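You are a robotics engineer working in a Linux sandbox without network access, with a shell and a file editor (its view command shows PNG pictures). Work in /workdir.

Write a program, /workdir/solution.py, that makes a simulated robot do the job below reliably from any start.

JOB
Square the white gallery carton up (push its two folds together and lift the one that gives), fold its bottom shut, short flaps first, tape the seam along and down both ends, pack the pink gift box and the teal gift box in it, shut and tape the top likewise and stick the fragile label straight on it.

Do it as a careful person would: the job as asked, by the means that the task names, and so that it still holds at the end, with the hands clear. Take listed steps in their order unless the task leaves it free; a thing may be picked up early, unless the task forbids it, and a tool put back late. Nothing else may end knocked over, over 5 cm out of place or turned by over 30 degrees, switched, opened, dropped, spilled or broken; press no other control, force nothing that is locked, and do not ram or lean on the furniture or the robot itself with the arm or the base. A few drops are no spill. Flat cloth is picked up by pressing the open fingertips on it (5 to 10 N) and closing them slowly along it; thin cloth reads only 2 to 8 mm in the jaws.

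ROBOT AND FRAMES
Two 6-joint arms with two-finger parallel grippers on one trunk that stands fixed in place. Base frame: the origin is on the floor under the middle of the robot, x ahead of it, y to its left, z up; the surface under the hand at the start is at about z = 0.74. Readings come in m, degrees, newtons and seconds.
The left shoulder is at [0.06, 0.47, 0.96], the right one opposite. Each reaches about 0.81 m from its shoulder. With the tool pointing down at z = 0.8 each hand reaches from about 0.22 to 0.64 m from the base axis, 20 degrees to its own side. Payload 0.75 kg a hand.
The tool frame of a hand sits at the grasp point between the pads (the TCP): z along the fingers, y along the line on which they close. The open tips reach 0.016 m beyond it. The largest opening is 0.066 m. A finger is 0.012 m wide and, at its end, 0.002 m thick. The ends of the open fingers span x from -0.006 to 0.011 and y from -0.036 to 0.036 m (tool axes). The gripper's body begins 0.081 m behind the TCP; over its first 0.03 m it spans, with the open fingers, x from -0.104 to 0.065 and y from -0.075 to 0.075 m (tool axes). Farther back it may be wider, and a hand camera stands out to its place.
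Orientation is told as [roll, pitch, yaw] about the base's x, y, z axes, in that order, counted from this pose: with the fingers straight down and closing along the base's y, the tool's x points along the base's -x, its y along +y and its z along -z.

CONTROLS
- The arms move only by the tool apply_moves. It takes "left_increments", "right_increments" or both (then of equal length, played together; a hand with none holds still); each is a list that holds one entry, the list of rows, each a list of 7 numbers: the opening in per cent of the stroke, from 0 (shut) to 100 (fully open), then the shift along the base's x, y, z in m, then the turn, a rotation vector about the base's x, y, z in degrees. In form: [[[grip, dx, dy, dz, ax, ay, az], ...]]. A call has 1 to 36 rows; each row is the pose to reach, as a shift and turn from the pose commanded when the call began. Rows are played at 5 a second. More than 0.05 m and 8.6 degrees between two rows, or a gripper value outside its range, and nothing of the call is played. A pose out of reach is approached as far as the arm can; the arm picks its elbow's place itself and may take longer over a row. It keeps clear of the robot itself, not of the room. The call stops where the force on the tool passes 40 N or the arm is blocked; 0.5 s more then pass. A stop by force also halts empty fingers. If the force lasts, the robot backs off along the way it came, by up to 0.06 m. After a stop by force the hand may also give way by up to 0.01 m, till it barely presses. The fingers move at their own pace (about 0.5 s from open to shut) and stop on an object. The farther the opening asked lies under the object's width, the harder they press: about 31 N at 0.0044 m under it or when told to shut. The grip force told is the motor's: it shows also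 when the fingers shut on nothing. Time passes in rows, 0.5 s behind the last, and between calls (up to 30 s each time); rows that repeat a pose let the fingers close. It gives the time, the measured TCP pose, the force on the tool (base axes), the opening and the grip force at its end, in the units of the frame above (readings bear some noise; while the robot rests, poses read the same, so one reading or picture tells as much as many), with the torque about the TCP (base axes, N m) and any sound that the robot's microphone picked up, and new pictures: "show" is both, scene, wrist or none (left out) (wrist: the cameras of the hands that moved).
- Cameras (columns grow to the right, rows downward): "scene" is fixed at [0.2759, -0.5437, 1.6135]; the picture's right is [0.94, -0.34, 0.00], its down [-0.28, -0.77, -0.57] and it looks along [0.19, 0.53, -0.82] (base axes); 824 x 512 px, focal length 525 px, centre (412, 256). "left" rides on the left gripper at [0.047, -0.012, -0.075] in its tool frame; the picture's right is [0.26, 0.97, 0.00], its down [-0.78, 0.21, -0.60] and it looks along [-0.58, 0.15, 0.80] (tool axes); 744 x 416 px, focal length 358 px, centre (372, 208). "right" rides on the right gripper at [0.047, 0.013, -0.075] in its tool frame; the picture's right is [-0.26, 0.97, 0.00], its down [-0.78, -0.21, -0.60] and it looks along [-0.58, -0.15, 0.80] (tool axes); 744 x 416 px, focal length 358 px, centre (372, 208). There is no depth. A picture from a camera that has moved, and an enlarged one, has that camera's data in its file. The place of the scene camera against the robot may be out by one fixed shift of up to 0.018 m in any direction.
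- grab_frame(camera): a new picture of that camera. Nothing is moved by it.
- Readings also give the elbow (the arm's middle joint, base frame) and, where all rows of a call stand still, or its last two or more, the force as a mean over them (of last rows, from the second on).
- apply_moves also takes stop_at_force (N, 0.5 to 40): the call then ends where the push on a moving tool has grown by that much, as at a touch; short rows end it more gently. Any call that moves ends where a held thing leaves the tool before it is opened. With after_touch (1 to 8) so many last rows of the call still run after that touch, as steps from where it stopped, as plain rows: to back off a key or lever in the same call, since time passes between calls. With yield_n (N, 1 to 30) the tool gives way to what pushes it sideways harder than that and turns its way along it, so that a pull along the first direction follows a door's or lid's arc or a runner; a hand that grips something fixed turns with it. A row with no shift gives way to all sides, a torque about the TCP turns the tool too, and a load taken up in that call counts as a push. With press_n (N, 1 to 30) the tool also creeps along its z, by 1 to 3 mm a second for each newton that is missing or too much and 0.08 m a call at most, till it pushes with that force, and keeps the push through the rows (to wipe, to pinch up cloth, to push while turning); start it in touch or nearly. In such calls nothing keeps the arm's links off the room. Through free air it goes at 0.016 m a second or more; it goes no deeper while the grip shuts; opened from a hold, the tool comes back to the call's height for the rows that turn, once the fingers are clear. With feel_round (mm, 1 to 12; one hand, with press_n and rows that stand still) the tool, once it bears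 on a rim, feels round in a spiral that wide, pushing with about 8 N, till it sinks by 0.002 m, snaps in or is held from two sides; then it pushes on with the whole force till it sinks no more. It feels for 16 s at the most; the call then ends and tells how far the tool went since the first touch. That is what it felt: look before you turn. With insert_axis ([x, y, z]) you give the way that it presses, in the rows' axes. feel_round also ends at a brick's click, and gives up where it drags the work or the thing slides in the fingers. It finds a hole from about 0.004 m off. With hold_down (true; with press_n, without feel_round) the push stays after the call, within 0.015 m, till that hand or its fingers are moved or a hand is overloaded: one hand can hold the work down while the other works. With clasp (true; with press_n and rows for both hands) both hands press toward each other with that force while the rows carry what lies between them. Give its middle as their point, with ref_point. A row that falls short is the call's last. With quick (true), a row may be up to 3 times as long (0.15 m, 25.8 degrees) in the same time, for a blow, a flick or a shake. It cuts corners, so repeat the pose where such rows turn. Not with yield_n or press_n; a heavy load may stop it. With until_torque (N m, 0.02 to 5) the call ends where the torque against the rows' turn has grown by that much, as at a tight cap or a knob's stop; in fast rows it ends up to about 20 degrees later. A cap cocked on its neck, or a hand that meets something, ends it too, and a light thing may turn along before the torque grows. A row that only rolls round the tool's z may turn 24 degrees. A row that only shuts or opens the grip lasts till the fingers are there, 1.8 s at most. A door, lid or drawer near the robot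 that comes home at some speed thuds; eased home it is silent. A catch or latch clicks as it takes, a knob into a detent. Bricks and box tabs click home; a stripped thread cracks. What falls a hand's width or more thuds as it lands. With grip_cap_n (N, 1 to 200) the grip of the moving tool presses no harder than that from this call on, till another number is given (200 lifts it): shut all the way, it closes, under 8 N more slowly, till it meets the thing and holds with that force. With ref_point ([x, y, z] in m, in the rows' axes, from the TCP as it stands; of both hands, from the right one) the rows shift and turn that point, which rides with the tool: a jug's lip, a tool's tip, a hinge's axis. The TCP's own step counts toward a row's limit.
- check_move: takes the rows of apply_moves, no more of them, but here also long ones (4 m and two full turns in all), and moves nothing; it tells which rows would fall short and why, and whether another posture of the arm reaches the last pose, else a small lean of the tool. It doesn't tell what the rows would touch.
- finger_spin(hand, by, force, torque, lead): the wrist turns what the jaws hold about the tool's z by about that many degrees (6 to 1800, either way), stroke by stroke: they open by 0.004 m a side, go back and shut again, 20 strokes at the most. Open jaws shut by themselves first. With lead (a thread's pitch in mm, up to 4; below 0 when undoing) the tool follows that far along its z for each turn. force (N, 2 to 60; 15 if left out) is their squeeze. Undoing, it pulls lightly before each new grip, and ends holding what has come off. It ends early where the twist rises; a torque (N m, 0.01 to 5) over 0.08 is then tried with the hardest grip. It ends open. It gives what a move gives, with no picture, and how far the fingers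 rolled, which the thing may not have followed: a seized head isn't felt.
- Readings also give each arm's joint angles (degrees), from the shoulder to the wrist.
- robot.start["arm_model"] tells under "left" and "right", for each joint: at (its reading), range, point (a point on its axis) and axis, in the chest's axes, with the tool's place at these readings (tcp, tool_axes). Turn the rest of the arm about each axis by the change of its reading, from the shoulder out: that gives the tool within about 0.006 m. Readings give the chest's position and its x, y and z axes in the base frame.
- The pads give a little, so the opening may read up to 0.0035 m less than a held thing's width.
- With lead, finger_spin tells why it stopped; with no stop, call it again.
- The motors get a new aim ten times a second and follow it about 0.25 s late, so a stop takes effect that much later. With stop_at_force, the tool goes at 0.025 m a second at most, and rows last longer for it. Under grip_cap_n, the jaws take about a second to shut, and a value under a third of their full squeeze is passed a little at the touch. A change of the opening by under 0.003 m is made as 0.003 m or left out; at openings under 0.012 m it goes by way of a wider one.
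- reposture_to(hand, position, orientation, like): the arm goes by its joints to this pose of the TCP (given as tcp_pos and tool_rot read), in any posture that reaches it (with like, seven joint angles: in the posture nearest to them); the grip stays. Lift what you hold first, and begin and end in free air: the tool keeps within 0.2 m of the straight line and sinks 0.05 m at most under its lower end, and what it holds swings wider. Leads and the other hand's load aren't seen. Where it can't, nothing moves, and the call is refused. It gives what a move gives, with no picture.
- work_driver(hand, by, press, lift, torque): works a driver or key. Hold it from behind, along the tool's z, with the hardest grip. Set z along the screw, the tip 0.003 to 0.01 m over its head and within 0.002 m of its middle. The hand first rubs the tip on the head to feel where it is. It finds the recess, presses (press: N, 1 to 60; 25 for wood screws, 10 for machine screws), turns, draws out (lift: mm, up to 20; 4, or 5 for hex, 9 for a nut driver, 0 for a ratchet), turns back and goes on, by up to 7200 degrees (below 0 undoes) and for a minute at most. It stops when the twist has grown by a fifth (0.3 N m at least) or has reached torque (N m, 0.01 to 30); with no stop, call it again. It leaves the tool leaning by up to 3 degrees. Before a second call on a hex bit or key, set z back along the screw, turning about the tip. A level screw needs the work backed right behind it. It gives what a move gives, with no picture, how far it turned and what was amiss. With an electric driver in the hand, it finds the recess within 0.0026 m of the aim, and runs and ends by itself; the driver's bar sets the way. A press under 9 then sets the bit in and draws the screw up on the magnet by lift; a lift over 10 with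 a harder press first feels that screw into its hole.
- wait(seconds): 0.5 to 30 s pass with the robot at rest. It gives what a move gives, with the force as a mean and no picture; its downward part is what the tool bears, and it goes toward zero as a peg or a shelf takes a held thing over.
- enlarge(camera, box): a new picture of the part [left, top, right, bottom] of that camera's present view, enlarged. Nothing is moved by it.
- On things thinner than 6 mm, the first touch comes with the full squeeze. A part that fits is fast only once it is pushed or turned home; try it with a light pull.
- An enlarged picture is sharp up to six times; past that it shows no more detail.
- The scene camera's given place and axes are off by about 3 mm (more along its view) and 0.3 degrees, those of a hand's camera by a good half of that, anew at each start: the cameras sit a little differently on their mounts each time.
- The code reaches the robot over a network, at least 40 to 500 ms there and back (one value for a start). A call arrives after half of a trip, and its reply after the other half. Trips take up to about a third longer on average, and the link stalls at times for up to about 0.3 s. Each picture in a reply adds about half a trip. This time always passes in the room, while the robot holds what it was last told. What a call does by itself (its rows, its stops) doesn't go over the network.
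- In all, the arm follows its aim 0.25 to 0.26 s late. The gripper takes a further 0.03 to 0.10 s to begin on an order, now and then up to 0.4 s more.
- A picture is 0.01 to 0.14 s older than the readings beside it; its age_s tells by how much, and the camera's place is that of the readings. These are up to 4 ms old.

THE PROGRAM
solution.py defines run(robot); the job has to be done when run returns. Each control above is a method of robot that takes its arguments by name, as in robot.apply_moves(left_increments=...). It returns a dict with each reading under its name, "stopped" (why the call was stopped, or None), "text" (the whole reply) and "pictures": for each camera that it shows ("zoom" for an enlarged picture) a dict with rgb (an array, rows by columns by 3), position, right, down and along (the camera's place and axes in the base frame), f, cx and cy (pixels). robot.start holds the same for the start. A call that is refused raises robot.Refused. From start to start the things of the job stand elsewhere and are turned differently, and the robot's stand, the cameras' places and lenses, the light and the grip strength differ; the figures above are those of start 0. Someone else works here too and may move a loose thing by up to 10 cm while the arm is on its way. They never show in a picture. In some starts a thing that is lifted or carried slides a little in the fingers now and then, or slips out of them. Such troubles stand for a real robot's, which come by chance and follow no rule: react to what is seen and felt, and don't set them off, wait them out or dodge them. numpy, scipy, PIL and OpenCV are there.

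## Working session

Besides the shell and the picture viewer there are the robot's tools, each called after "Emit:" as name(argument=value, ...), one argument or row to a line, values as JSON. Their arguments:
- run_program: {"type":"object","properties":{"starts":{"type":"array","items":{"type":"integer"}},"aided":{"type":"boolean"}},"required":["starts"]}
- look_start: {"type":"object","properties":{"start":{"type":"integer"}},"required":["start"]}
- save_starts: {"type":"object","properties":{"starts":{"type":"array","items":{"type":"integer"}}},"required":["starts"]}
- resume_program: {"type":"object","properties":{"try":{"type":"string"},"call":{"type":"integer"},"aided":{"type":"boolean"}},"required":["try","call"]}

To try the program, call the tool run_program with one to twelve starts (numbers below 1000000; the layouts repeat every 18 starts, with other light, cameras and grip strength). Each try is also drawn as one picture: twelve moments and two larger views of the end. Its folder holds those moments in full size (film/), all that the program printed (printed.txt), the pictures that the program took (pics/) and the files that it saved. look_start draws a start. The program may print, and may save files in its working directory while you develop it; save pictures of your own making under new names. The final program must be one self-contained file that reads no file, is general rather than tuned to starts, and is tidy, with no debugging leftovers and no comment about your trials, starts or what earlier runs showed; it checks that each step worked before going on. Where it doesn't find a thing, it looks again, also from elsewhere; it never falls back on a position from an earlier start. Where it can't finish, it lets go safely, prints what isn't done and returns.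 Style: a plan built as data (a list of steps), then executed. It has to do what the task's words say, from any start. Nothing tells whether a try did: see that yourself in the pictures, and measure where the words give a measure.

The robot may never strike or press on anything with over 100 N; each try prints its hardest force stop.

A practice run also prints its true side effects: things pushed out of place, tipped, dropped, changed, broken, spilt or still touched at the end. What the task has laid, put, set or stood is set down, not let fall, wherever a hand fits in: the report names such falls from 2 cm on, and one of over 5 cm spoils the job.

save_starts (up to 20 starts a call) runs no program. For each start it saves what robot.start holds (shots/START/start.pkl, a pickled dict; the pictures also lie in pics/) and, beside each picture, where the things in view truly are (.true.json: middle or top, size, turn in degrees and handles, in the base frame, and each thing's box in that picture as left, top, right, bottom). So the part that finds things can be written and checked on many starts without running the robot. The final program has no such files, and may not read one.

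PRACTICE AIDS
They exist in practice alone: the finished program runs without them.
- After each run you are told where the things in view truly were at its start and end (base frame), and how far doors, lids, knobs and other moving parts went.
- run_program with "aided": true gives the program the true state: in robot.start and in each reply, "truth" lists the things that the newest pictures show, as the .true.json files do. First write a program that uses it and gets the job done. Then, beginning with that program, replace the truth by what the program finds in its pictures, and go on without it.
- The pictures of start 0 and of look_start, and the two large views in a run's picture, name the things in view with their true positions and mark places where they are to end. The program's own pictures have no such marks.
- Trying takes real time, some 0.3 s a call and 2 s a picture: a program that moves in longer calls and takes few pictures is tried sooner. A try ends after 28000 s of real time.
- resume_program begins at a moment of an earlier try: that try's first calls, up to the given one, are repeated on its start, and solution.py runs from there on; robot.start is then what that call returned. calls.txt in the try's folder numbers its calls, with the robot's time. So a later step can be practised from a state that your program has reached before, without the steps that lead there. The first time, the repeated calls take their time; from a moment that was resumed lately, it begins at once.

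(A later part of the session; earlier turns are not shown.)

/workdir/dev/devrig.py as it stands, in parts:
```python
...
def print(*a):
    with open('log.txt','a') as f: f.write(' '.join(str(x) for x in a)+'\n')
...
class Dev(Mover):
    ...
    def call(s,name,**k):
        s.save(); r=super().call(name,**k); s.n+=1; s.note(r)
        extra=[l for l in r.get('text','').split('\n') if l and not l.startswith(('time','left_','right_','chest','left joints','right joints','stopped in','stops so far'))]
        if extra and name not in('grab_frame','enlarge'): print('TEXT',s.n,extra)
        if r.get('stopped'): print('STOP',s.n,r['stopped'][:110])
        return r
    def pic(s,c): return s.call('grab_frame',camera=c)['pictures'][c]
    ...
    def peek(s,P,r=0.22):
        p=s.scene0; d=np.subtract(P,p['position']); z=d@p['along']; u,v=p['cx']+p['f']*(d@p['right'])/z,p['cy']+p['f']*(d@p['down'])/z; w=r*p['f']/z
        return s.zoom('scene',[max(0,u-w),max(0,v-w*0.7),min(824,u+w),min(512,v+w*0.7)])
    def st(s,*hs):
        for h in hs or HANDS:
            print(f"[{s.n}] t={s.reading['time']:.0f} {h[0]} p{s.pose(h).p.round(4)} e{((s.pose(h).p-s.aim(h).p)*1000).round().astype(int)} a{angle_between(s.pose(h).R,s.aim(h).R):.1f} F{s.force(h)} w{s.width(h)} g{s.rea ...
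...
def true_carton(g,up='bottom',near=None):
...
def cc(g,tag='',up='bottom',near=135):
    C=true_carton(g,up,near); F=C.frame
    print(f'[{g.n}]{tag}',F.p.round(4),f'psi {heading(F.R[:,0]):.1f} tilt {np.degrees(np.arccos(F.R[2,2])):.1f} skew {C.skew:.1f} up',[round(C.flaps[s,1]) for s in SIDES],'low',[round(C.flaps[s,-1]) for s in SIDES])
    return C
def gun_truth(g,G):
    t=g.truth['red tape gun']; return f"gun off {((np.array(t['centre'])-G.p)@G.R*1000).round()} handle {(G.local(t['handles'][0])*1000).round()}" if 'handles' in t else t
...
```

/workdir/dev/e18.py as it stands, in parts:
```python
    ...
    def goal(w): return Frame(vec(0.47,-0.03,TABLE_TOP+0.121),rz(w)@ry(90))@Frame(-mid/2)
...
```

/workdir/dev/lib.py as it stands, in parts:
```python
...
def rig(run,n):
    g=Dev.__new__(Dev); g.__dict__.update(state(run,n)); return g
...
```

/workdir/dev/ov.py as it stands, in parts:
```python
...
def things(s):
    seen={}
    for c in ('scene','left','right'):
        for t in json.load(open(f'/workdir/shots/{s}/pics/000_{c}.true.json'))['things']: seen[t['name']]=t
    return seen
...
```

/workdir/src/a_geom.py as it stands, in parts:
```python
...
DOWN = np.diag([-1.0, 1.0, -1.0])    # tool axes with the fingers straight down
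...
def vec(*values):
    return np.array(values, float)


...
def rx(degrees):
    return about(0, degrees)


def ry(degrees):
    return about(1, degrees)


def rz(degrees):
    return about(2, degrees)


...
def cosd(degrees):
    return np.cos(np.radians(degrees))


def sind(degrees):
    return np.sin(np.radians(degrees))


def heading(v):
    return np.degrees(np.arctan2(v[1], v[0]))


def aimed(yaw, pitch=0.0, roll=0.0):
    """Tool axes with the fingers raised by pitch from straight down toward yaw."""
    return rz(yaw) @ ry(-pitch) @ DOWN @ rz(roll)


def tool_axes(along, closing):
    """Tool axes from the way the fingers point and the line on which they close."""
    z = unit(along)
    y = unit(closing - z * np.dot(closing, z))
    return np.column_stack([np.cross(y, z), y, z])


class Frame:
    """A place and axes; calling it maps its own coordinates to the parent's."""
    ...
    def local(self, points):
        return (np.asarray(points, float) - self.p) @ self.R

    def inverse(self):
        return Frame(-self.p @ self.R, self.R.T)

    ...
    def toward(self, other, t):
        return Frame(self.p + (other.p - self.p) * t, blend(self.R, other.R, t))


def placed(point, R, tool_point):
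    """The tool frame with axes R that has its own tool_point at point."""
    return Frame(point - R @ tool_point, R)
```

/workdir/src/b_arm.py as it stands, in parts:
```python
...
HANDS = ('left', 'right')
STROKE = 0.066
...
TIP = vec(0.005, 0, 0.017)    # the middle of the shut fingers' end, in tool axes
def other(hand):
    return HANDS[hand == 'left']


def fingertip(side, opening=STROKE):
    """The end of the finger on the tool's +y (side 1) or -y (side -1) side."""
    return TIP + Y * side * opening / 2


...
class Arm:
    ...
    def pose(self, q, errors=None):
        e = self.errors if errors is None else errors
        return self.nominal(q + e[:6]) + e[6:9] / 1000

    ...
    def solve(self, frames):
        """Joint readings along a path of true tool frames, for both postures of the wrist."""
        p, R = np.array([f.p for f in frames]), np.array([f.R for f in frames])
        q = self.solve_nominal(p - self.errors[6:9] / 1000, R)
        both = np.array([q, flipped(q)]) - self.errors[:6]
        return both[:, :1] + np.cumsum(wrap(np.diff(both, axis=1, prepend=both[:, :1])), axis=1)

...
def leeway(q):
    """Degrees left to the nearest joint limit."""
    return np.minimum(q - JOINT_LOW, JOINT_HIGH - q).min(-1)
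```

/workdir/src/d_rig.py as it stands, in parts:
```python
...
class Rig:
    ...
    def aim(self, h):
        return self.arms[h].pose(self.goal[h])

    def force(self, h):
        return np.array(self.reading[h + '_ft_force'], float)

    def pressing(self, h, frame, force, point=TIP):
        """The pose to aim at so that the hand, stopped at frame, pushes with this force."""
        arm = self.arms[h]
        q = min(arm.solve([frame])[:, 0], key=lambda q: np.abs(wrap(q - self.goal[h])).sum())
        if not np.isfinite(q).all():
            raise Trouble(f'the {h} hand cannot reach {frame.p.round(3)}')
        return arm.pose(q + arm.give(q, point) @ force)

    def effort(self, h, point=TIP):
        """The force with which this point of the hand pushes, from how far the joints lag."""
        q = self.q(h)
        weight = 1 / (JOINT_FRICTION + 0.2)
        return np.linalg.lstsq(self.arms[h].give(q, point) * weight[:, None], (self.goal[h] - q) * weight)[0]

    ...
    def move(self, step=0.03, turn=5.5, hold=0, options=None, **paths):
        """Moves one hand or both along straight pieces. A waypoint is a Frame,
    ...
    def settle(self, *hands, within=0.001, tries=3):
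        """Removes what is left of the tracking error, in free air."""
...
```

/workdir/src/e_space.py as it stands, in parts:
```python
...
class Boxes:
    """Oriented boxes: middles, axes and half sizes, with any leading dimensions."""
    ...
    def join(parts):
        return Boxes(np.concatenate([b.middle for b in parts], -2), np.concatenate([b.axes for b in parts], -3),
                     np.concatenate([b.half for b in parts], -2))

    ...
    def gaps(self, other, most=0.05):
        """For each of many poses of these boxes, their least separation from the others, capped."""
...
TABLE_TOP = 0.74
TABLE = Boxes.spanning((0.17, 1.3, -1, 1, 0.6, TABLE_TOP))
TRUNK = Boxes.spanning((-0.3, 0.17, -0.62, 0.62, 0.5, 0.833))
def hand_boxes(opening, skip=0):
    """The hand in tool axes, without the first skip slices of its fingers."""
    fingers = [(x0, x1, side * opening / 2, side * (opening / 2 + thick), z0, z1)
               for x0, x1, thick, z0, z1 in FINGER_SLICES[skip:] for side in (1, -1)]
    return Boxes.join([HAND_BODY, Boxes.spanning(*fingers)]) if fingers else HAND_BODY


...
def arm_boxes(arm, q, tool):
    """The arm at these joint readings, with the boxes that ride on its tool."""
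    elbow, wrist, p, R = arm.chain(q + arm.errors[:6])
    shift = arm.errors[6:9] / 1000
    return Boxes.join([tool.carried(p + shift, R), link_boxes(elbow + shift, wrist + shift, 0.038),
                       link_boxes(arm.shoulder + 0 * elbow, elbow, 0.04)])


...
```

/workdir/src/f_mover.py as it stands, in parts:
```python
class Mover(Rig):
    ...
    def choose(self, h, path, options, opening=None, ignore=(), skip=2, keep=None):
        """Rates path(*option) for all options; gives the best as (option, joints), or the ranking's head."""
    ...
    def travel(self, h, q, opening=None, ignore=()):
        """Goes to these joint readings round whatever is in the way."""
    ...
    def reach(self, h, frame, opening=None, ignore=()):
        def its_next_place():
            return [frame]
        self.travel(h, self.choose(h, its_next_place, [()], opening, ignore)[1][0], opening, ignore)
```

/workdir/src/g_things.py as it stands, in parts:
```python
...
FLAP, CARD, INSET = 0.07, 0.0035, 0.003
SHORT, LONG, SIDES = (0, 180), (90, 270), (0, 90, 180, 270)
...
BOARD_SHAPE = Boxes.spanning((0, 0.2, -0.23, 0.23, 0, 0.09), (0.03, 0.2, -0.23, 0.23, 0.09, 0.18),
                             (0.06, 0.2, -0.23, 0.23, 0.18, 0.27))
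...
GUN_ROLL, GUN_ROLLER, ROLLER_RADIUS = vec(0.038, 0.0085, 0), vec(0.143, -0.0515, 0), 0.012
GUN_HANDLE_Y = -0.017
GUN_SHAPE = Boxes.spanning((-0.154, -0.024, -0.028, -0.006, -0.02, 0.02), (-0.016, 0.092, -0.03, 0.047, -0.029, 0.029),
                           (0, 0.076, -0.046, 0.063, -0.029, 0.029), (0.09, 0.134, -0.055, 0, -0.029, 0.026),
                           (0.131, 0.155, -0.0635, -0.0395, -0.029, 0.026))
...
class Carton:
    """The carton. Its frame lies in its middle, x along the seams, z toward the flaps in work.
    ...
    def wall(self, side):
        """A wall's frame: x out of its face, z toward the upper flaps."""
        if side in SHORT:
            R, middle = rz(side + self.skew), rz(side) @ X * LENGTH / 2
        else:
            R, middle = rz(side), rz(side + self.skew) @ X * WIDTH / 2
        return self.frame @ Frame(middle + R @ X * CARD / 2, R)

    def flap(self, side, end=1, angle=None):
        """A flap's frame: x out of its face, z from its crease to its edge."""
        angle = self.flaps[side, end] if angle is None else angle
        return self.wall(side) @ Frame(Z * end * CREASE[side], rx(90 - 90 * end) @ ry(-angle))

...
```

View /workdir/start0/pics/000_scene.png

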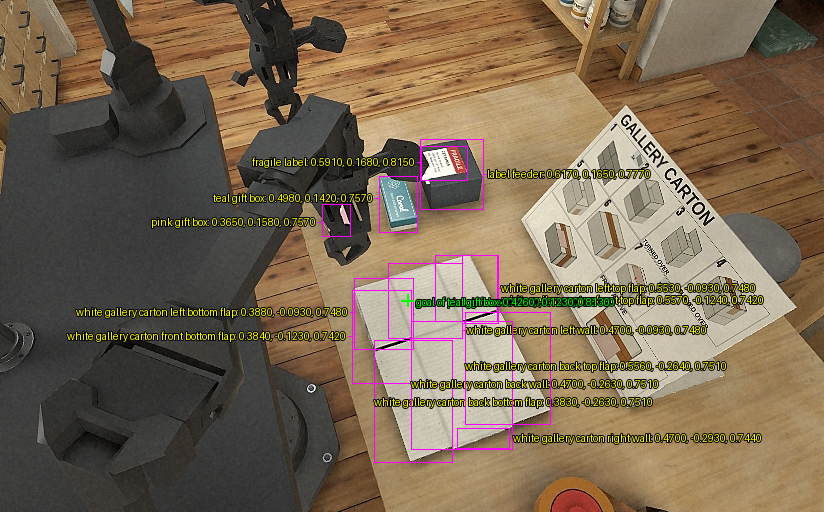

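```bash
cd /workdir; cat > dev/f1.py <<'E'
exec(open('/workdir/dev/lib.py').read())
g=rig('053',177); g.things={}; 
for h in HANDS: g.arms[h].errors[:]=0
held=Frame(vec(0.002,0,-0.014),ry(19)).inverse()@Frame(vec(-0.055,GUN_HANDLE_Y,0.0),aimed(0,35,180))
def ease(h,frames,tool=None,around=None):
    best=-1
    for q in g.arms[h].solve(frames):
        if not np.isfinite(q).all(): continue
        e=min(leeway(q).min()/12,(np.abs(q[:,4]).min()-8)/15,(q[:,2].min()-22)/22)
        if e>0 and around is not None: e=min(e,arm_boxes(g.arms[h],q,tool).gaps(around,0.03).min()/0.015)
        best=max(best,e)
    return best
def tasks(c,psi,zc):
    F=Frame(vec(*c,zc),rz(psi)); C=Carton(F); out=[]
    around=Boxes.join([TRUNK,TABLE,BOARD_SHAPE.at(Frame(vec(0.68,-0.15,TABLE_TOP)))])
    def gun(x,z,lean): return F@placed(vec(x,0,z),ry(lean)@np.column_stack([-Z,-X,Y]),GUN_ROLLER)@held
    x0=0.1155; z1=0.0665
    P=[gun(-x0-0.02,0,-48),gun(-x0,0,-48),gun(-x0,0.05,-48),gun(-0.1,z1,-10),gun(0,z1,20),gun(0.1,z1,40),gun(x0,0.05,70),gun(x0,0,72)]
    out.append(ease('right',P,Boxes.join([hand_boxes(0.02),GUN_SHAPE.at(held.inverse())]),Boxes.join([TRUNK,BOARD_SHAPE.at(Frame(vec(0.68,-0.15,TABLE_TOP)))])))
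    for h,side in (('right',90),('left',270)):
        b=[]
        for yaw in (0,20,-20,35,-35,50,-50):
          for dp in (0,-15):
            for s in (0,90,-90,180):
                P=[placed(C.flap(side,1,a)(0.003+o,0,0.052),C.wall(side).R@aimed(180+yaw,np.interp(a,[0,90],[50+dp,40+dp]),s),TIP) for a,o in ((0,0.02),(0,0),(45,0),(90,0))]
                b.append(ease(h,P,hand_boxes(0),around)-abs(yaw)/1000+dp/100)
        out.append(max(b))
    out.append(max(ease('left',[placed(F(0.066,0,0.055+z),F.R@aimed(180,p,s),TIP) for z in (0.06,0)],hand_boxes(0.066),around) for p in (35,45,55) for s in (0,180)))
    for h,side in (('right',180),('left',0)):
        def at(a,s,e):
            f=lambda *v:np.interp(a,[0,30,60,90,110,135,160],v)
            R=C.wall(side).R@aimed(180,f(32,25,15,8,4,0,0)+e,s*90); op=f(50,55,62,62,55,38,20)/1000
            inner=np.sign(R[:,1]@-C.wall(side).R[:,0])
            return placed(C.flap(side,1,a)(CARD/2,0,f(56,56,54,50,47,42,38)/1000)+R@X*-0.01,R,fingertip(inner,op))
        out.append(max(ease(h,[at(a,s,0) for a in (0,30,60,90,160)]) for s in (1,-1)))
    return out
print('tape longR longL hold shortR shortL')
for c in ((0.40,-0.06),(0.40,-0.11),(0.40,-0.16),(0.44,-0.06),(0.44,-0.11),(0.44,-0.16)):
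    for psi in (120,135,150,165):
        print(c,psi,np.round(tasks(c,psi,0.861),1),np.round(tasks(c,psi,0.794),1))
E
python3 dev/f1.py
```

```text
tape longR longL hold shortR shortL
(0.4, -0.06) 120 [-1.   2.   1.4  1.6  1.8  1.8] [-1.   2.   1.7  0.9  2.1  1.2]
(0.4, -0.06) 135 [-1.   2.   2.   1.8 -0.   1.8] [-1.   2.   1.9  1.1  0.8  1.5]
(0.4, -0.06) 150 [-1.   2.   2.   2.  -1.   1.7] [-1.   2.   2.   1.9 -1.   1.7]
(0.4, -0.06) 165 [-1.   2.   2.   2.  -1.   0.9] [-1.   2.   1.9  2.  -1.   1.1]
(0.4, -0.11) 120 [-1.   2.   0.4  1.9  2.2  0.7] [-1.   2.   0.9  1.3  2.5  1.1]
(0.4, -0.11) 135 [-1.   2.   1.6  2.   0.9  0.7] [-0.5  2.   1.6  1.6  1.4  1.1]
(0.4, -0.11) 150 [-1.   2.   1.7  2.  -1.   0.5] [-1.   2.   1.7  2.   0.5  0.9]
(0.4, -0.11) 165 [-1.   2.   1.8  1.9 -1.  -1. ] [-1.   2.   1.8  1.7 -1.   0.3]
(0.4, -0.16) 120 [-1.   2.  -1.   1.4  2.4 -1. ] [-1.   2.  -1.   1.7  2.7 -1. ]
(0.4, -0.16) 135 [ 1.   2.   0.4  1.7  1.3 -1. ] [-0.2  2.   0.7  1.8  1.7 -1. ]
(0.4, -0.16) 150 [-1.   2.   1.   2.   0.5 -1. ] [-1.   2.   1.   1.7  1.1 -1. ]
(0.4, -0.16) 165 [-1.   2.   1.1  0.7 -1.  -1. ] [-1.   2.   1.   0.7 -1.  -1. ]
(0.44, -0.06) 120 [-1.   2.   0.3  1.8  1.   1.3] [-1.   2.   0.8  1.1  1.5  1.3]
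(0.44, -0.06) 135 [-1.   2.   1.8  1.9 -1.   1.3] [-1.   2.   1.8  1.2  0.1  1.4]
(0.44, -0.06) 150 [-1.   2.   1.9  2.  -1.   1.2] [-1.   2.   1.9  1.9 -1.   1.5]
(0.44, -0.06) 165 [-1.   2.   2.   2.  -1.   0.9] [-1.   2.   2.   2.  -1.   0.7]
(0.44, -0.11) 120 [-1.   2.  -1.   1.9  1.4 -1. ] [-1.   2.  -1.   1.5  1.8  0.3]
(0.44, -0.11) 135 [-1.   2.   0.9  1.8  0.4 -1. ] [-1.   2.   1.1  1.7  0.4  0.3]
(0.44, -0.11) 150 [-1.   2.   1.5  2.  -1.  -1. ] [-1.   2.   1.2  1.9 -1.  -0.1]
(0.44, -0.11) 165 [-1.   2.   1.5  1.7 -1.  -1. ] [-1.   2.   1.3  1.5 -1.  -1. ]
(0.44, -0.16) 120 [-1.   2.  -1.   1.4  1.7 -1. ] [-1.   2.  -1.   1.5  2.1 -1. ]
(0.44, -0.16) 135 [-1.   2.  -1.   1.6  0.9 -1. ] [-1.   2.  -1.   1.5  0.9 -1. ]
(0.44, -0.16) 150 [-1.   2.   0.3  1.8 -1.  -1. ] [-1.   2.   0.6  1.5 -1.  -1. ]
(0.44, -0.16) 165 [-1.   2.   0.5  0.3 -1.  -1. ] [-1.   2.   0.7  0.5 -1.  -1. ]
```

```bash
cd /workdir; cat > dev/f2.py <<'E'
exec(open('/workdir/dev/f1.py').read().split("def tasks")[0])
def path(c,psi,zc,held,l0=-48,l1=72):
    F=Frame(vec(*c,zc),rz(psi))
    def gun(x,z,lean): return F@placed(vec(x,0,z),ry(lean)@np.column_stack([-Z,-X,Y]),GUN_ROLLER)@held
    x0=0.1155; z1=0.0665
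    K=[gun(-x0-0.01,0,l0),gun(-x0,0.05,l0),gun(-0.1,z1,-10),gun(0,z1,20),gun(0.1,z1,40),gun(x0,0.05,l1),gun(x0,0,l1)]
    return [a.toward(b,t) for a,b in zip(K,K[1:]) for t in (0,.25,.5,.75)]+K[-1:]
if __name__=='__main__':
  for c,psi in (((0.42,-0.08),120),((0.42,-0.08),135),((0.42,-0.08),150)):
    for zc in (0.861,0.794):
        q=g.arms['right'].solve(path(c,psi,zc,held))
        print(c,psi,zc); print(q[0][::4].round().astype(int).tolist())
E
python3 dev/f2.py 2>&1 | grep -v Warn
```

```text
  print(c,psi,zc); print(q[0][::4].round().astype(int).tolist())
(0.42, -0.08) 120 0.861
[[-3, 29, 84, 62, 69, -42], [-2, 24, 81, 60, 72, -35], [24, 7, 77, 13, 61, -5], [62, 24, 53, -34, 81, 24], [80, -9223372036854775808, -9223372036854775808, -9223372036854775808, -9223372036854775808, -9223372036854775808], [87, -9223372036854775808, -9223372036854775808, -9223372036854775808, -9223372036854775808, -9223372036854775808], [87, -9223372036854775808, -9223372036854775808, -9223372036854775808, -9223372036854775808, -9223372036854775808]]
(0.42, -0.08) 120 0.794
[[-3, 35, 88, 66, 65, -52], [-2, 29, 87, 64, 67, -45], [24, 8, 90, 15, 48, -9], [62, 22, 69, -36, 69, 33], [80, -9223372036854775808, -9223372036854775808, -9223372036854775808, -9223372036854775808, -9223372036854775808], [87, -9223372036854775808, -9223372036854775808, -9223372036854775808, -9223372036854775808, -9223372036854775808], [87, -9223372036854775808, -9223372036854775808, -9223372036854775808, -9223372036854775808, -9223372036854775808]]
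(0.42, -0.08) 135 0.861
[[1, 54, 39, 57, 88, -29], [2, 51, 34, 57, 91, -23], [22, 20, 59, 22, 71, -21], [60, 15, 66, -27, 68, 12], [83, 41, 33, -51, 92, 16], [93, -9223372036854775808, -9223372036854775808, -9223372036854775808, -9223372036854775808, -9223372036854775808], [93, -9223372036854775808, -9223372036854775808, -9223372036854775808, -9223372036854775808, -9223372036854775808]]
(0.42, -0.08) 135 0.794
[[1, 57, 46, 58, 83, -38], [2, 52, 46, 58, 85, -33], [22, 19, 73, 25, 59, -27], [60, 15, 79, -30, 57, 19], [83, 38, 52, -51, 82, 28], [93, -9223372036854775808, -9223372036854775808, -9223372036854775808, -9223372036854775808, -9223372036854775808], [93, -9223372036854775808, -9223372036854775808, -9223372036854775808, -9223372036854775808, -9223372036854775808]]
(0.42, -0.08) 150 0.861
[[7, -9223372036854775808, -9223372036854775808, -9223372036854775808, -9223372036854775808, -9223372036854775808], [8, -9223372036854775808, -9223372036854775808, -9223372036854775808, -9223372036854775808, -9223372036854775808], [22, -9223372036854775808, -9223372036854775808, -9223372036854775808, -9223372036854775808, -9223372036854775808], [56, -9223372036854775808, -9223372036854775808, -9223372036854775808, -9223372036854775808, -9223372036854775808], [85, -9223372036854775808, -9223372036854775808, -9223372036854775808, -9223372036854775808, -9223372036854775808], [99, -9223372036854775808, -9223372036854775808, -9223372036854775808, -9223372036854775808, -9223372036854775808], [99, -9223372036854775808, -9223372036854775808, -9223372036854775808, -9223372036854775808, -9223372036854775808]]
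(0.42, -0.08) 150 0.794
[[7, -9223372036854775808, -9223372036854775808, -9223372036854775808, -9223372036854775808, -9223372036854775808], [8, -9223372036854775808, -9223372036854775808, -9223372036854775808, -9223372036854775808, -9223372036854775808], [22, -9223372036854775808, -9223372036854775808, -9223372036854775808, -9223372036854775808, -9223372036854775808], [56, -9223372036854775808, -9223372036854775808, -9223372036854775808, -9223372036854775808, -9223372036854775808], [85, -9223372036854775808, -9223372036854775808, -9223372036854775808, -9223372036854775808, -9223372036854775808], [99, -9223372036854775808, -9223372036854775808, -9223372036854775808, -9223372036854775808, -9223372036854775808], [99, -9223372036854775808, -9223372036854775808, -9223372036854775808, -9223372036854775808, -9223372036854775808]]
```

```bash
cd /workdir; cat > dev/f3.py <<'E'
exec(open('/workdir/dev/f2.py').read().split("if __name__")[0])
tool=Boxes.join([hand_boxes(0.02),GUN_SHAPE.at(held.inverse())]); around=Boxes.join([TRUNK,BOARD_SHAPE.at(Frame(vec(0.68,-0.15,TABLE_TOP)))])
def ok(P):
    for q in g.arms['right'].solve(P):
        if np.isfinite(q).all() and leeway(q).min()>3 and q[:,2].min()>30 and arm_boxes(g.arms['right'],q,tool).gaps(around,0.03).min()>0.012: return True
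    return False
for c in [(x,y) for x in (0.36,0.40,0.44) for y in (-0.08,-0.12,-0.16,-0.20)]:
    s=f'{c}'
    for psi in (115,125,135,145):
        s+=f' |{psi}:'
        for zc in (0.861,0.794):
            a=next((l for l in range(-60,1,5) if ok(path(c,psi,zc,held,l,60)[:12])),None); b=next((l for l in range(85,39,-5) if ok(path(c,psi,zc,held,-30,l)[12:])),None)
            s+=f' {a},{b}'
    print(s)
E
python3 dev/f3.py 2>&1 | grep -v Warn
```

```text
(0.36, -0.08) |115: -60,None -60,None |125: -60,None -60,None |135: -60,40 -55,50 |145: -45,80 -45,60
(0.36, -0.12) |115: -60,None -60,None |125: -60,None -60,45 |135: -60,65 -60,65 |145: -45,80 -45,60
(0.36, -0.16) |115: -60,None -60,40 |125: -60,50 -60,60 |135: -60,80 -60,65 |145: -45,80 -45,60
(0.36, -0.2) |115: -60,45 -60,55 |125: -60,75 -60,65 |135: -60,80 -60,65 |145: -45,80 -50,60
(0.4, -0.08) |115: -60,None -60,None |125: -60,None -60,None |135: -50,40 -45,50 |145: -20,80 -35,65
(0.4, -0.12) |115: -60,None -60,None |125: -60,None -60,45 |135: -60,70 -55,65 |145: -25,80 -35,65
(0.4, -0.16) |115: -60,None -60,40 |125: -60,50 -60,60 |135: -60,80 -55,65 |145: -25,80 -35,65
(0.4, -0.2) |115: -60,45 -60,55 |125: -60,75 -60,65 |135: -55,80 -55,65 |145: -30,80 -35,65
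(0.44, -0.08) |115: -60,None -60,None |125: -60,None -60,None |135: -30,None -35,50 |145: None,80 -15,65
(0.44, -0.12) |115: -60,None -60,None |125: -60,None -60,40 |135: -35,70 -35,65 |145: -10,80 -15,65
(0.44, -0.16) |115: -60,None -60,None |125: -60,50 -60,60 |135: -35,80 -35,65 |145: -15,80 -15,65
(0.44, -0.2) |115: -60,40 -60,50 |125: -60,75 -60,65 |135: -30,80 -40,65 |145: -15,80 -15,65
```

```bash
cd /workdir; cat > dev/f4.py <<'E'
exec(open('/workdir/dev/f2.py').read().split("if __name__")[0])
tool=Boxes.join([hand_boxes(0.02),GUN_SHAPE.at(held.inverse())]); around=Boxes.join([TRUNK,BOARD_SHAPE.at(Frame(vec(0.68,-0.15,TABLE_TOP)))])
def el(h,P):
    b=0
    for q in g.arms[h].solve(P):
        if np.isfinite(q).all() and leeway(q).min()>3: b=max(b,q[:,2].min())
    return int(b)
def tasks(c,psi,zc):
    F=Frame(vec(*c,zc),rz(psi)); C=Carton(F); out=[]
    P=path(c,psi,zc,held,-45,65); out+=[el('right',P[:12]),el('right',P[12:])]
    h,side='left',270
    out.append(max(el(h,[placed(C.flap(side,1,a)(0.003+o,0,0.052),C.wall(side).R@aimed(180+yaw,np.interp(a,[0,90],[55,45]),s),TIP) for a,o in ((0,0.02),(0,0),(45,0),(90,0))]) for yaw in (60,-60) for s in (0,90,-90,180)))
    for h,side in (('right',180),('left',0)):
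        def at(a,s,e):
            f=lambda *v:np.interp(a,[0,30,60,90,110,135,160],v)
            R=C.wall(side).R@aimed(180,max(e,f(32,25,15,8,4,0,0)),s*90); op=f(50,55,62,62,55,38,20)/1000
            inner=np.sign(R[:,1]@-C.wall(side).R[:,0])
            return placed(C.flap(side,1,a)(CARD/2,0,f(56,56,54,50,47,42,38)/1000)+R@X*-0.01,R,fingertip(inner,op))
        out.append(max(el(h,[at(a,s,e) for a in (0,30,60,90,160)]) for s in (1,-1) for e in (0,15)))
    return out
print('min elbow angle: tape1 tape2 longL shortR shortL')
for c in [(x,y) for x in (0.39,0.42) for y in (-0.11,-0.14,-0.17)]:
    for psi in (125,132,139):
        print(c,psi,tasks(c,psi,0.861),tasks(c,psi,0.794))
E
python3 dev/f4.py 2>&1 | grep -v Warn
```

```text
min elbow angle: tape1 tape2 longL shortR shortL
(0.39, -0.11) 125 [78, 0, 65, 76, 59] [86, 0, 68, 82, 66]
(0.39, -0.11) 132 [63, 0, 69, 65, 58] [71, 0, 73, 72, 66]
(0.39, -0.11) 139 [41, 46, 73, 54, 56] [52, 53, 76, 62, 64]
(0.39, -0.14) 125 [78, 0, 54, 78, 45] [85, 0, 58, 85, 55]
(0.39, -0.14) 132 [62, 36, 59, 69, 44] [70, 44, 63, 76, 54]
(0.39, -0.14) 139 [41, 61, 63, 58, 42] [52, 66, 67, 66, 52]
(0.39, -0.17) 125 [77, 21, 40, 81, 19] [83, 35, 45, 87, 39]
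(0.39, -0.17) 132 [61, 54, 47, 72, 0] [69, 60, 52, 78, 37]
(0.39, -0.17) 139 [40, 73, 51, 62, 0] [51, 77, 56, 69, 33]
(0.42, -0.11) 125 [69, 0, 56, 65, 51] [76, 0, 60, 72, 60]
(0.42, -0.11) 132 [49, 0, 62, 53, 51] [58, 0, 66, 61, 60]
(0.42, -0.11) 139 [0, 48, 66, 36, 50] [30, 54, 70, 48, 58]
(0.42, -0.14) 125 [68, 0, 44, 69, 35] [75, 0, 49, 75, 47]
(0.42, -0.14) 132 [48, 37, 51, 57, 34] [58, 45, 55, 65, 46]
(0.42, -0.14) 139 [0, 62, 55, 43, 31] [30, 67, 60, 53, 44]
(0.42, -0.17) 125 [66, 20, 19, 71, 0] [74, 35, 0, 78, 24]
(0.42, -0.17) 132 [47, 55, 34, 60, 0] [56, 61, 41, 68, 22]
(0.42, -0.17) 139 [0, 74, 41, 48, 0] [28, 78, 47, 57, 0]
```

```bash
cd /workdir
cat > dev/e34.py <<'E'
def shift(g,goal,h='right'):
    C=g.things['carton']
    def pinch(side,s,lean,u): return C.frame.inverse()@C.wall(side)@Frame(vec(0,u,0.056),rx(lean)@tool_axes(-Z,X*s))
    def carrying(*o):
        H=pinch(*o); a,b=C.frame@H,goal@H
        return [a+Z*0.1,a]+[(a+Z*0.008).toward(b+Z*0.008,t) for t in np.linspace(0,1,5)]+[b+Z*0.002,b+Z*0.1]
    o,q=g.choose(h,carrying,[(side,s,lean,0) for lean in (0,15,-15) for side in LONG for s in (1,-1)],0.03,ignore=('carton',)); print(o)
    P=carrying(*o); g.travel(h,q[0],0.03); g.settle(h); g.move(**{h:P[1]},step=0.015); g.move(**{h:0.0},hold=3,options=dict(grip_cap_n=20))
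    g.move(**{h:P[2:-2]},step=0.015,turn=4); g.move(**{h:P[-2]},step=0.005); g.move(**{h:0.03},hold=2); g.move(**{h:P[-1]}); C.frame=goal
def experiment(g):
    g.reach('left',Frame(vec(0.33,0.25,1.0),DOWN)); C=cc(g)
    shift(g,Frame(vec(0.41,-0.155,0.861),rz(133))); C=cc(g,'moved')
    who={'right':90,'left':270}
    def at(h,a,s,yaw,out=0):
        f=lambda *v:np.interp(a,[0,45,90],v); side=who[h]
        R=C.wall(side).R@aimed(180+yaw,f(55,50,45),s)
        return placed(C.flap(side,1,a)(CARD/2+out+0.002,0,f(56,52,48)/1000),R,TIP)
    O={}
    for h in ('right','left'):
        def folding(*o): return [at(h,0,*o,0.02)+Z*0.02]+[at(h,a,*o) for a in range(0,91,15)]
        O[h],q=g.choose(h,folding,[(s,yaw) for yaw in (0,20,-20,40,-40,55,-55) for s in (0,90,-90,180)],0.0,ignore=('carton',other(h))); print(O,q[[0,-1]].round().tolist()); g.travel(h,q[0],0.0)
    g.move(**{h:at(h,0,*O[h],0.006) for h in who},step=0.01); g.settle('left','right'); cc(g); a0=0
    for top in (20,50,80,92):
        if g.move(**{h:[at(h,a,*O[h]) for a in np.r_[np.arange(a0,top,5),top]] for h in who},step=0.006,hold=1): break
        cc(g,f'held {top}'); a0=top
        if top>30 and g.things['carton'].flaps[90,1]<top-30: break
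    g.call('wait',seconds=5); g.peek(C.frame.p+Z*0.1)
    g.move(**{h:[at(h,a,*O[h]) for a in range(90,39,-10)]+[at(h,40,*O[h],0.03)] for h in who},step=0.008); C=cc(g,'free')
    F=C.frame; top=0.051+CARD/2+0.002
    G=g.things['gun'].frame
    held=Frame(vec(-0.055,GUN_HANDLE_Y,0.0),aimed(0,35,180))
    T=G@held; back=T-T.R[:,2]*0.07
    g.reach('right',back,STROKE); g.move(right=T,step=0.015); g.settle('right')
    g.move(right=0.0,hold=3,options=dict(grip_cap_n=200))
    g.gun0=g.things.pop('gun'); g.held=held=Frame(vec(0.002,0,-0.014),ry(19)).inverse()@held; g.loads['right']=GUN_SHAPE.at(held.inverse())
    g.move(right=T+Z*0.1,step=0.015); print(gun_truth(g,g.pose('right')@held.inverse())); C=cc(g,'gun')
    def hold(s,p,z=0): return placed(F(0.066,0,top+z),F.R@aimed(180,p,s),TIP)
    def holding(s,p): return [hold(s,p,z) for z in (0.06,0.03,0)]
    o,q=g.choose('left',holding,[(s,p) for p in (45,55) for s in (0,180)],STROKE,ignore=('carton',)); print(o,q[-1].round())
    g.travel('left',q[0],STROKE); g.settle('left')
    g.move(left=[hold(*o,0.04),hold(*o,0.015)],step=0.005); cc(g,'half')
    g.move(left=g.pressing('left',hold(*o),-Z*14),step=0.005,hold=2); cc(g,'both'); g.st('left'); print(g.effort('left').round(1)); g.peek(F.p+Z*0.05)
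E
V=v dev/mk dev/e34.py 048 93 2>&1 | cut -c1-200
```

```text
dry ok
[94] [ 0.4433 -0.0821  0.861 ] psi 119.4 tilt 0.0 skew -2.0 up [89, -1, 89, -1] low [0, 0, 0, 1]
(90, 1, 0, 0)
[104]moved [ 0.41  -0.155  0.861] psi 133.0 tilt 0.0 skew -2.0 up [89, -1, 89, -1] low [0, 0, 0, 1]
{'right': (0, 20)} [[27.0, -19.0, 138.0, 67.0, 32.0, -91.0], [33.0, 3.0, 125.0, 60.0, 24.0, -84.0]]
{'right': (0, 20), 'left': (180, 55)} [[42.0, 44.0, 50.0, 48.0, 48.0, 121.0], [51.0, 52.0, 44.0, 32.0, 48.0, 137.0]]
[110] [ 0.41  -0.155  0.861] psi 133.0 tilt 0.0 skew -2.0 up [89, -1, 89, -1] low [0, 0, 0, 1]
[111]held 20 [ 0.41  -0.155  0.861] psi 133.0 tilt 0.0 skew -2.0 up [89, -1, 89, -1] low [0, 0, 0, 1]
[112]held 50 [ 0.41  -0.155  0.861] psi 133.0 tilt 0.0 skew -2.0 up [89, -1, 89, -1] low [0, 0, 0, 1]
[115]free [ 0.41  -0.155  0.861] psi 133.0 tilt 0.0 skew -2.0 up [89, -1, 89, -1] low [0, 0, 0, 1]
gun off [ 26.   0. -87.] handle [ -63.  -18. -117.]
[123]gun [ 0.41  -0.155  0.861] psi 133.0 tilt 0.0 skew -2.0 up [89, -1, 89, -1] low [0, 0, 0, 1]
(0, 45) [ 65.  35.  73. -23.  31.  36.]
[128]half [ 0.41  -0.155  0.861] psi 133.0 tilt 0.0 skew -2.0 up [89, -1, 89, -1] low [0, 0, 0, 1]
[129]both [ 0.41  -0.155  0.861] psi 133.0 tilt 0.0 skew -2.0 up [89, -1, 89, -1] low [0, 0, 0, 1]
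[129] t=276 l p[ 0.355  -0.0898  0.887 ] e[ 0  0 -3] a0.3 F[-12.3  15.8  -6.2] w0.066 g0.1
[-0.8  1.1  1.2]
end call 130
```

Emit:
resume_program(
  try="048_start6",
  call=93,
  aided=true,
)

```text
start 6: the program ran to its end; ended at 362 s after 37 calls; force stops 0; side effects: pk carton back bottom is still touched; pk carton front bottom is still touched; pk gun is still touched; picture: runs/058_start6/film.png
truly, at the start (base frame, m): white gallery carton middle [0.47, -0.02, 0.742], turned -90.0 degrees; pink gift box middle [0.379, 0.22, 0.757], turned -93.0 degrees; white gallery carton inside top [0.425, -0.02, 0.813], turned -90.0 degrees; teal gift box middle [0.473, 0.229, 0.757], turned -105.0 degrees; fragile label middle [0.585, 0.26, 0.815], turned -93.0 degrees; white gallery carton front bottom flap middle [0.384, -0.02, 0.742], turned to 0.0 degrees (shut 90.0, open 0.0); white gallery carton left bottom flap middle [0.388, 0.01, 0.748], turned to 0.0 degrees (shut 90.0, open 0.0); white gallery carton back bottom flap middle [0.384, -0.16, 0.751], turned to 0.0 degrees (shut 90.0, open 0.0); label feeder middle [0.611, 0.259, 0.777], turned -93.0 degrees; white gallery carton right bottom flap middle [0.388, -0.19, 0.744], turned to -0.0 degrees (shut 90.0, open 0.0); white gallery carton left wall middle [0.47, 0.01, 0.748], turned to 2.0 degrees (shut 90.0, open 0.0); white gallery carton back wall middle [0.47, -0.16, 0.751], turned to 178.0 degrees (shut 90.0, open 0.0); white gallery carton right wall middle [0.47, -0.19, 0.744], turned to 2.0 degrees (shut 90.0, open 0.0); white gallery carton left top flap middle [0.552, 0.01, 0.748], turned to 0.0 degrees (shut 90.0, open 0.0); white gallery carton front top flap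 middle [0.556, -0.02, 0.742], turned to 0.0 degrees (shut 90.0, open 0.0); white gallery carton back top flap middle [0.556, -0.16, 0.751], turned to 0.0 degrees (shut 90.0, open 0.0)
truly, at the end (base frame, m): white gallery carton middle [0.468, -0.107, 0.862], turned 130.0 degrees; pink gift box middle [0.379, 0.22, 0.757], turned -93.0 degrees; white gallery carton inside top [0.413, -0.153, 0.906], turned 130.0 degrees; teal gift box middle [0.473, 0.229, 0.757], turned -105.0 degrees; fragile label middle [0.585, 0.26, 0.815], turned -93.0 degrees; white gallery carton right bottom flap middle [0.368, -0.101, 0.908], turned to 90.0 degrees (shut 90.0, open 0.0); white gallery carton right wall middle [0.346, -0.072, 0.861], turned to 87.9 degrees (shut 90.0, open 0.0); white gallery carton back bottom flap middle [0.382, -0.172, 0.912], turned to 90.3 degrees (shut 90.0, open 0.0); red tape gun middle [0.505, -0.454, 0.851], turned 10.0 degrees; white gallery carton front bottom flap middle [0.44, -0.13, 0.912], turned to 90.3 degrees (shut 90.0, open 0.0); white gallery carton back wall middle [0.354, -0.195, 0.862], turned to 92.1 degrees (shut 90.0, open 0.0); white gallery carton left bottom flap middle [0.454, -0.201, 0.908], turned to 90.0 degrees (shut 90.0, open 0.0); white gallery carton right top flap middle [0.346, -0.072, 0.779], turned to -0.0 degrees (shut 90.0, open 0.0); white gallery carton back top flap middle [0.355, -0.194, 0.775], turned to 1.9 degrees (shut 90.0, open 0.0); white gallery carton front top flap middle [0.468, -0.107, 0.775], turned to 0.4 degrees (shut 90.0, open 0.0); white gallery carton left wall middle [0.476, -0.229, 0.862], turned to 87.9 degrees (shut 90.0, open 0.0)
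truly, parts that move: white gallery carton front bottom flap turns from 90 (shut) to 0 (open) degrees: 0 at the start, -1.4 to 90.3 on the way, 90.3 at the end; white gallery carton left bottom flap turns from 90 (shut) to 0 (open) degrees: 0 at the start, 0 to 90 on the way, 90 at the end; white gallery carton back bottom flap turns from 90 (shut) to 0 (open) degrees: 0 at the start, -1.4 to 90.3 on the way, 90.3 at the end; white gallery carton right bottom flap turns from 90 (shut) to 0 (open) degrees: -0 at the start, -0 to 90 on the way, 90 at the end; white gallery carton left wall turns from 90 (shut) to 0 (open) degrees: 2 at the start, 2 to 88 on the way, 87.9 at the end; white gallery carton back wall turns from 90 (shut) to 0 (open) degrees: 178 at the start, 92 to 178 on the way, 92.1 at the end; white gallery carton right wall turns from 90 (shut) to 0 (open) degrees: 2 at the start, 2 to 88 on the way, 87.9 at the end; white gallery carton left top flap turns from 90 (shut) to 0 (open) degrees: 0 at the start, 0 to 0 on the way, 0 at the end
```

```bash
cd /workdir; dev/see 2 2 0.7 | cut -c1-220
```

```text
[94] [ 0.4433 -0.0821  0.861 ] psi 119.4 tilt 0.0 skew -2.0 up [89, -1, 89, -1] low [0, 0, 0, 1]
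(90, 1, 0, 0)
[102]moved [ 0.4066 -0.1557  0.861 ] psi 133.4 tilt 0.0 skew -2.8 up [88, -1, 89, -1] low [0, 1, 0, 1]
{'right': (0, 20)} [[27.0, -19.0, 139.0, 67.0, 32.0, -91.0], [34.0, 3.0, 126.0, 60.0, 24.0, -84.0]]
{'right': (0, 20), 'left': (180, 55)} [[43.0, 44.0, 52.0, 48.0, 47.0, 121.0], [51.0, 52.0, 45.0, 32.0, 47.0, 137.0]]
[108] [ 0.4066 -0.1557  0.861 ] psi 133.4 tilt 0.0 skew -2.8 up [88, -1, 89, -1] low [0, 1, 0, 1]
[109]held 20 [ 0.4099 -0.1528  0.861 ] psi 131.3 tilt 0.0 skew -2.8 up [88, 12, 89, 10] low [0, 1, 0, 1]
[110]held 50 [ 0.4137 -0.1502  0.861 ] psi 129.7 tilt 0.0 skew -2.8 up [88, 36, 89, 32] low [0, 1, 0, 1]
[111]held 80 [ 0.4127 -0.1512  0.861 ] psi 129.7 tilt 0.0 skew -2.8 up [89, 66, 89, 64] low [0, 3, 0, 0]
[112]held 92 [ 0.4108 -0.1523  0.861 ] psi 129.7 tilt 0.0 skew -2.7 up [89, 81, 89, 77] low [0, 5, 0, -2]
[115]free [ 0.4112 -0.1509  0.861 ] psi 129.7 tilt 0.0 skew -2.1 up [88, 47, 89, 45] low [0, 2, 0, 0]
gun off [ 29.   1. -71.] handle [ -58.  -18. -104.]
[123]gun [ 0.4112 -0.1509  0.861 ] psi 129.7 tilt 0.0 skew -2.1 up [88, 47, 89, 45] low [0, 2, 0, 0]
(0, 45) [ 63.  34.  76. -18.  29.  28.]
[128]half [ 0.4111 -0.1508  0.861 ] psi 129.7 tilt 0.0 skew -2.2 up [89, 54, 89, 56] low [0, 2, 0, 0]
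[129]both [ 0.4112 -0.1509  0.862 ] psi 129.7 tilt 0.0 skew -2.1 up [90, 90, 90, 90] low [0, 2, 0, 0]
[129] t=362 l p[ 0.3631 -0.0925  0.9308] e[  4 -10  40] a4.9 F[-1.9  6.6 16.6] w0.065 g0.0
[  1.3  -2.6 -15.5]
end call 130
```

View /workdir/pics/m.png

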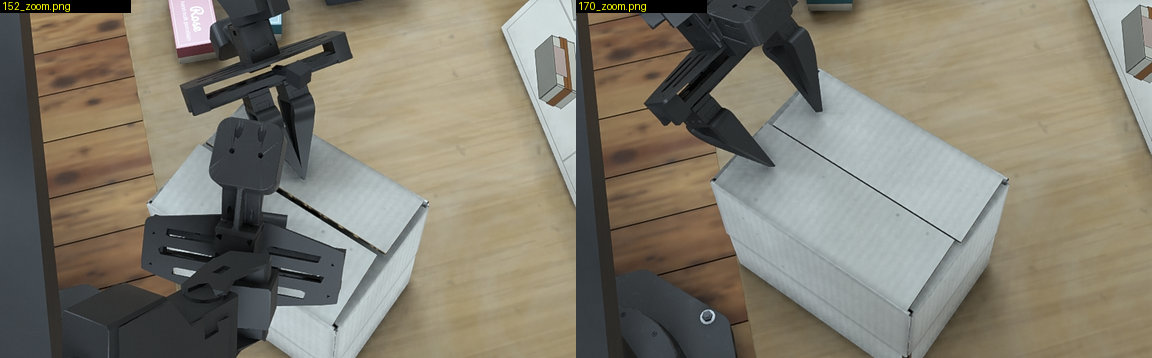

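```bash
cd /workdir
cat > dev/e35.py <<'E'
def experiment(g):
    C=cc(g); F=Frame(C.frame.p,rz(heading(C.frame.R[:,0]))); held=g.held; rp=held.local(GUN_ROLLER); g.F=F
    def gun(x,z,lean): return F@placed(vec(x,0,z),ry(lean)@np.column_stack([-Z,-X,Y]),GUN_ROLLER)@held
    def pr(x,z,lean,fx,fz): return g.pressing('right',gun(x,z,lean),F.R@vec(fx,0,fz),rp)
    def show(tag):
        D=true_carton(g,near=135)
        print(g.n,tag,'carton',(F.local(D.frame.p)*1000).round(),'roller',(F.local(g.pose('right')(rp))*1000).round(),'aim',(F.local(g.aim('right')(rp))*1000).round(),'F',(g.force('right')@F.R).round(),gun_truth(g,g.pose('right')@held.inverse()))
    x0=-0.1155; L=-45
    g.reach('right',gun(x0-0.02,0,L)); g.move(right=gun(x0-0.006,0,L),step=0.01); g.settle('right'); show('ready'); g.pic('right')
    g.move(right=[gun(x0,0,L),pr(x0,0,L,7,0)],step=0.003,hold=2); show('pressed')
    for z in (0.015,0.03,0.047): g.move(right=pr(x0,z,L,7,0),step=0.004); show('up')
    for a in (30,60,90):
        g.move(right=[pr(-0.1015-0.014*cosd(b),0.051+0.014*sind(b),L+b*0.4,7*cosd(b),-7*sind(b)) for b in (a-20,a-10,a)],step=0.004,turn=3); show(f'corner {a}')
    for x,l in ((-0.06,5),(-0.02,15),(0.01,20)): g.move(right=pr(x,0.065,l,0,-6),step=0.006,turn=3); show('top')
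    g.peek(F(-0.05,0,0.03),0.15)
E
dev/mk dev/e35.py 058 130 2>&1 | cut -c1-200
```

```text
dry ok
```

Emit:
resume_program(
  try="058_start6",
  call=130,
  aided=true,
)

```text
start 6: the program ran to its end; ended at 400 s after 17 calls; force stops 0; side effects: pk carton back bottom is still touched; pk carton front bottom is still touched; pk gun is still touched; picture: runs/059_start6/film.png
truly, at the start (base frame, m): white gallery carton middle [0.47, -0.02, 0.742], turned -90.0 degrees; pink gift box middle [0.379, 0.22, 0.757], turned -93.0 degrees; white gallery carton inside top [0.425, -0.02, 0.813], turned -90.0 degrees; teal gift box middle [0.473, 0.229, 0.757], turned -105.0 degrees; fragile label middle [0.585, 0.26, 0.815], turned -93.0 degrees; white gallery carton front bottom flap middle [0.384, -0.02, 0.742], turned to 0.0 degrees (shut 90.0, open 0.0); white gallery carton left bottom flap middle [0.388, 0.01, 0.748], turned to 0.0 degrees (shut 90.0, open 0.0); white gallery carton back bottom flap middle [0.384, -0.16, 0.751], turned to 0.0 degrees (shut 90.0, open 0.0); label feeder middle [0.611, 0.259, 0.777], turned -93.0 degrees; white gallery carton right bottom flap middle [0.388, -0.19, 0.744], turned to -0.0 degrees (shut 90.0, open 0.0); white gallery carton left wall middle [0.47, 0.01, 0.748], turned to 2.0 degrees (shut 90.0, open 0.0); white gallery carton back wall middle [0.47, -0.16, 0.751], turned to 178.0 degrees (shut 90.0, open 0.0); white gallery carton right wall middle [0.47, -0.19, 0.744], turned to 2.0 degrees (shut 90.0, open 0.0); white gallery carton left top flap middle [0.552, 0.01, 0.748], turned to 0.0 degrees (shut 90.0, open 0.0); white gallery carton front top flap middle [0.556, -0.02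, 0.742], turned to 0.0 degrees (shut 90.0, open 0.0); white gallery carton back top flap middle [0.556, -0.16, 0.751], turned to 0.0 degrees (shut 90.0, open 0.0)
truly, at the end (base frame, m): white gallery carton middle [0.468, -0.107, 0.861], turned 130.0 degrees; pink gift box middle [0.379, 0.22, 0.757], turned -93.0 degrees; teal gift box middle [0.473, 0.229, 0.757], turned -105.0 degrees; fragile label middle [0.585, 0.26, 0.815], turned -93.0 degrees; white gallery carton right bottom flap middle [0.368, -0.101, 0.908], turned to 90.2 degrees (shut 90.0, open 0.0); white gallery carton right wall middle [0.346, -0.073, 0.861], turned to 87.9 degrees (shut 90.0, open 0.0); white gallery carton back bottom flap middle [0.382, -0.172, 0.912], turned to 90.4 degrees (shut 90.0, open 0.0); white gallery carton front bottom flap middle [0.44, -0.13, 0.912], turned to 90.3 degrees (shut 90.0, open 0.0); red tape gun middle [0.405, -0.154, 1.075], turned -62.0 degrees; white gallery carton back wall middle [0.354, -0.195, 0.861], turned to 92.1 degrees (shut 90.0, open 0.0); white gallery carton left bottom flap middle [0.454, -0.201, 0.908], turned to 90.4 degrees (shut 90.0, open 0.0); white gallery carton right top flap middle [0.346, -0.072, 0.779], turned to -0.0 degrees (shut 90.0, open 0.0); white gallery carton back top flap middle [0.355, -0.194, 0.775], turned to 1.9 degrees (shut 90.0, open 0.0); white gallery carton left wall middle [0.476, -0.229, 0.861], turned to 87.9 degrees (shut 90.0, open 0.0); white gallery carton left top flap middle [0.476, -0.229, 0.779], turned to 0.0 degrees (shut 90.0, open 0.0)
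truly, parts that move: white gallery carton front bottom flap turns from 90 (shut) to 0 (open) degrees: 0 at the start, -1.4 to 90.3 on the way, 90.3 at the end; white gallery carton left bottom flap turns from 90 (shut) to 0 (open) degrees: 0 at the start, 0 to 90.4 on the way, 90.4 at the end; white gallery carton back bottom flap turns from 90 (shut) to 0 (open) degrees: 0 at the start, -1.4 to 90.4 on the way, 90.4 at the end; white gallery carton right bottom flap turns from 90 (shut) to 0 (open) degrees: -0 at the start, -0 to 90.2 on the way, 90.2 at the end; white gallery carton left wall turns from 90 (shut) to 0 (open) degrees: 2 at the start, 2 to 88 on the way, 87.9 at the end; white gallery carton back wall turns from 90 (shut) to 0 (open) degrees: 178 at the start, 92 to 178 on the way, 92.1 at the end; white gallery carton right wall turns from 90 (shut) to 0 (open) degrees: 2 at the start, 2 to 88 on the way, 87.9 at the end; white gallery carton left top flap turns from 90 (shut) to 0 (open) degrees: 0 at the start, 0 to 0 on the way, 0 at the end
```

```bash
cd /workdir; dev/see 2 2 0.7 | cut -c1-220
```

```text
[130] [ 0.4112 -0.1509  0.862 ] psi 129.7 tilt 0.0 skew -2.1 up [90, 90, 90, 90] low [0, 2, 0, 0]
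135 ready carton [ 0.  0. -1.] roller [-121.   -1.    1.] aim [-122.    0.    0.] F [-15. -14.  -6.] gun off [ 89. 135. 123.] handle [111. 114. 213.]
137 pressed carton [ 0.  0. -1.] roller [-107.    3.   -0.] aim [-95.   0.   7.] F [-9. -3. -2.] gun off [2. 6. 3.] handle [-90. -20.   0.]
138 up carton [ 0.  0. -1.] roller [-105.    3.   13.] aim [-95.   0.  23.] F [ -4.  -2. -11.] gun off [2. 5. 3.] handle [-90. -21.  -0.]
139 up carton [ 0.  0. -1.] roller [-105.    4.   29.] aim [-95.  -0.  38.] F [ -5.  -1. -12.] gun off [2. 6. 2.] handle [-90. -21.  -0.]
140 up carton [ 0.  0. -1.] roller [-105.    5.   45.] aim [-95.  -0.  55.] F [ -4.  -2. -12.] gun off [1. 5. 2.] handle [-90. -21.   0.]
141 corner 30 carton [ 0.  0. -1.] roller [-101.    7.   53.] aim [-96.   2.  57.] F [-14. -14.  -1.] gun off [2. 5. 2.] handle [-89. -21.  -0.]
142 corner 60 carton [ 0.  0. -1.] roller [-102.    9.   52.] aim [-100.    5.   54.] F [-10. -13.  -2.] gun off [3. 5. 3.] handle [-90. -20.  -0.]
143 corner 90 carton [ 0.  0. -1.] roller [-106.   10.   50.] aim [-106.    8.   51.] F [ -8. -14.   1.] gun off [3. 3. 3.] handle [-90. -18.   0.]
144 top carton [ 0.  0. -1.] roller [-77.  10.  61.] aim [-60.   7.  54.] F [ -4. -11.   8.] gun off [2. 9. 4.] handle [-88. -21.  -0.]
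145 top carton [ 0.  0. -1.] roller [-23.   2.  64.] aim [-18.   6.  54.] F [-2.  7.  3.] gun off [3. 6. 5.] handle [-89. -19.  -1.]
146 top carton [ 0.  0. -1.] roller [ 6.  3. 62.] aim [13.  6. 53.] F [-5.  7.  0.] gun off [3. 5. 5.] handle [-89. -20.  -1.]
end call 147
```

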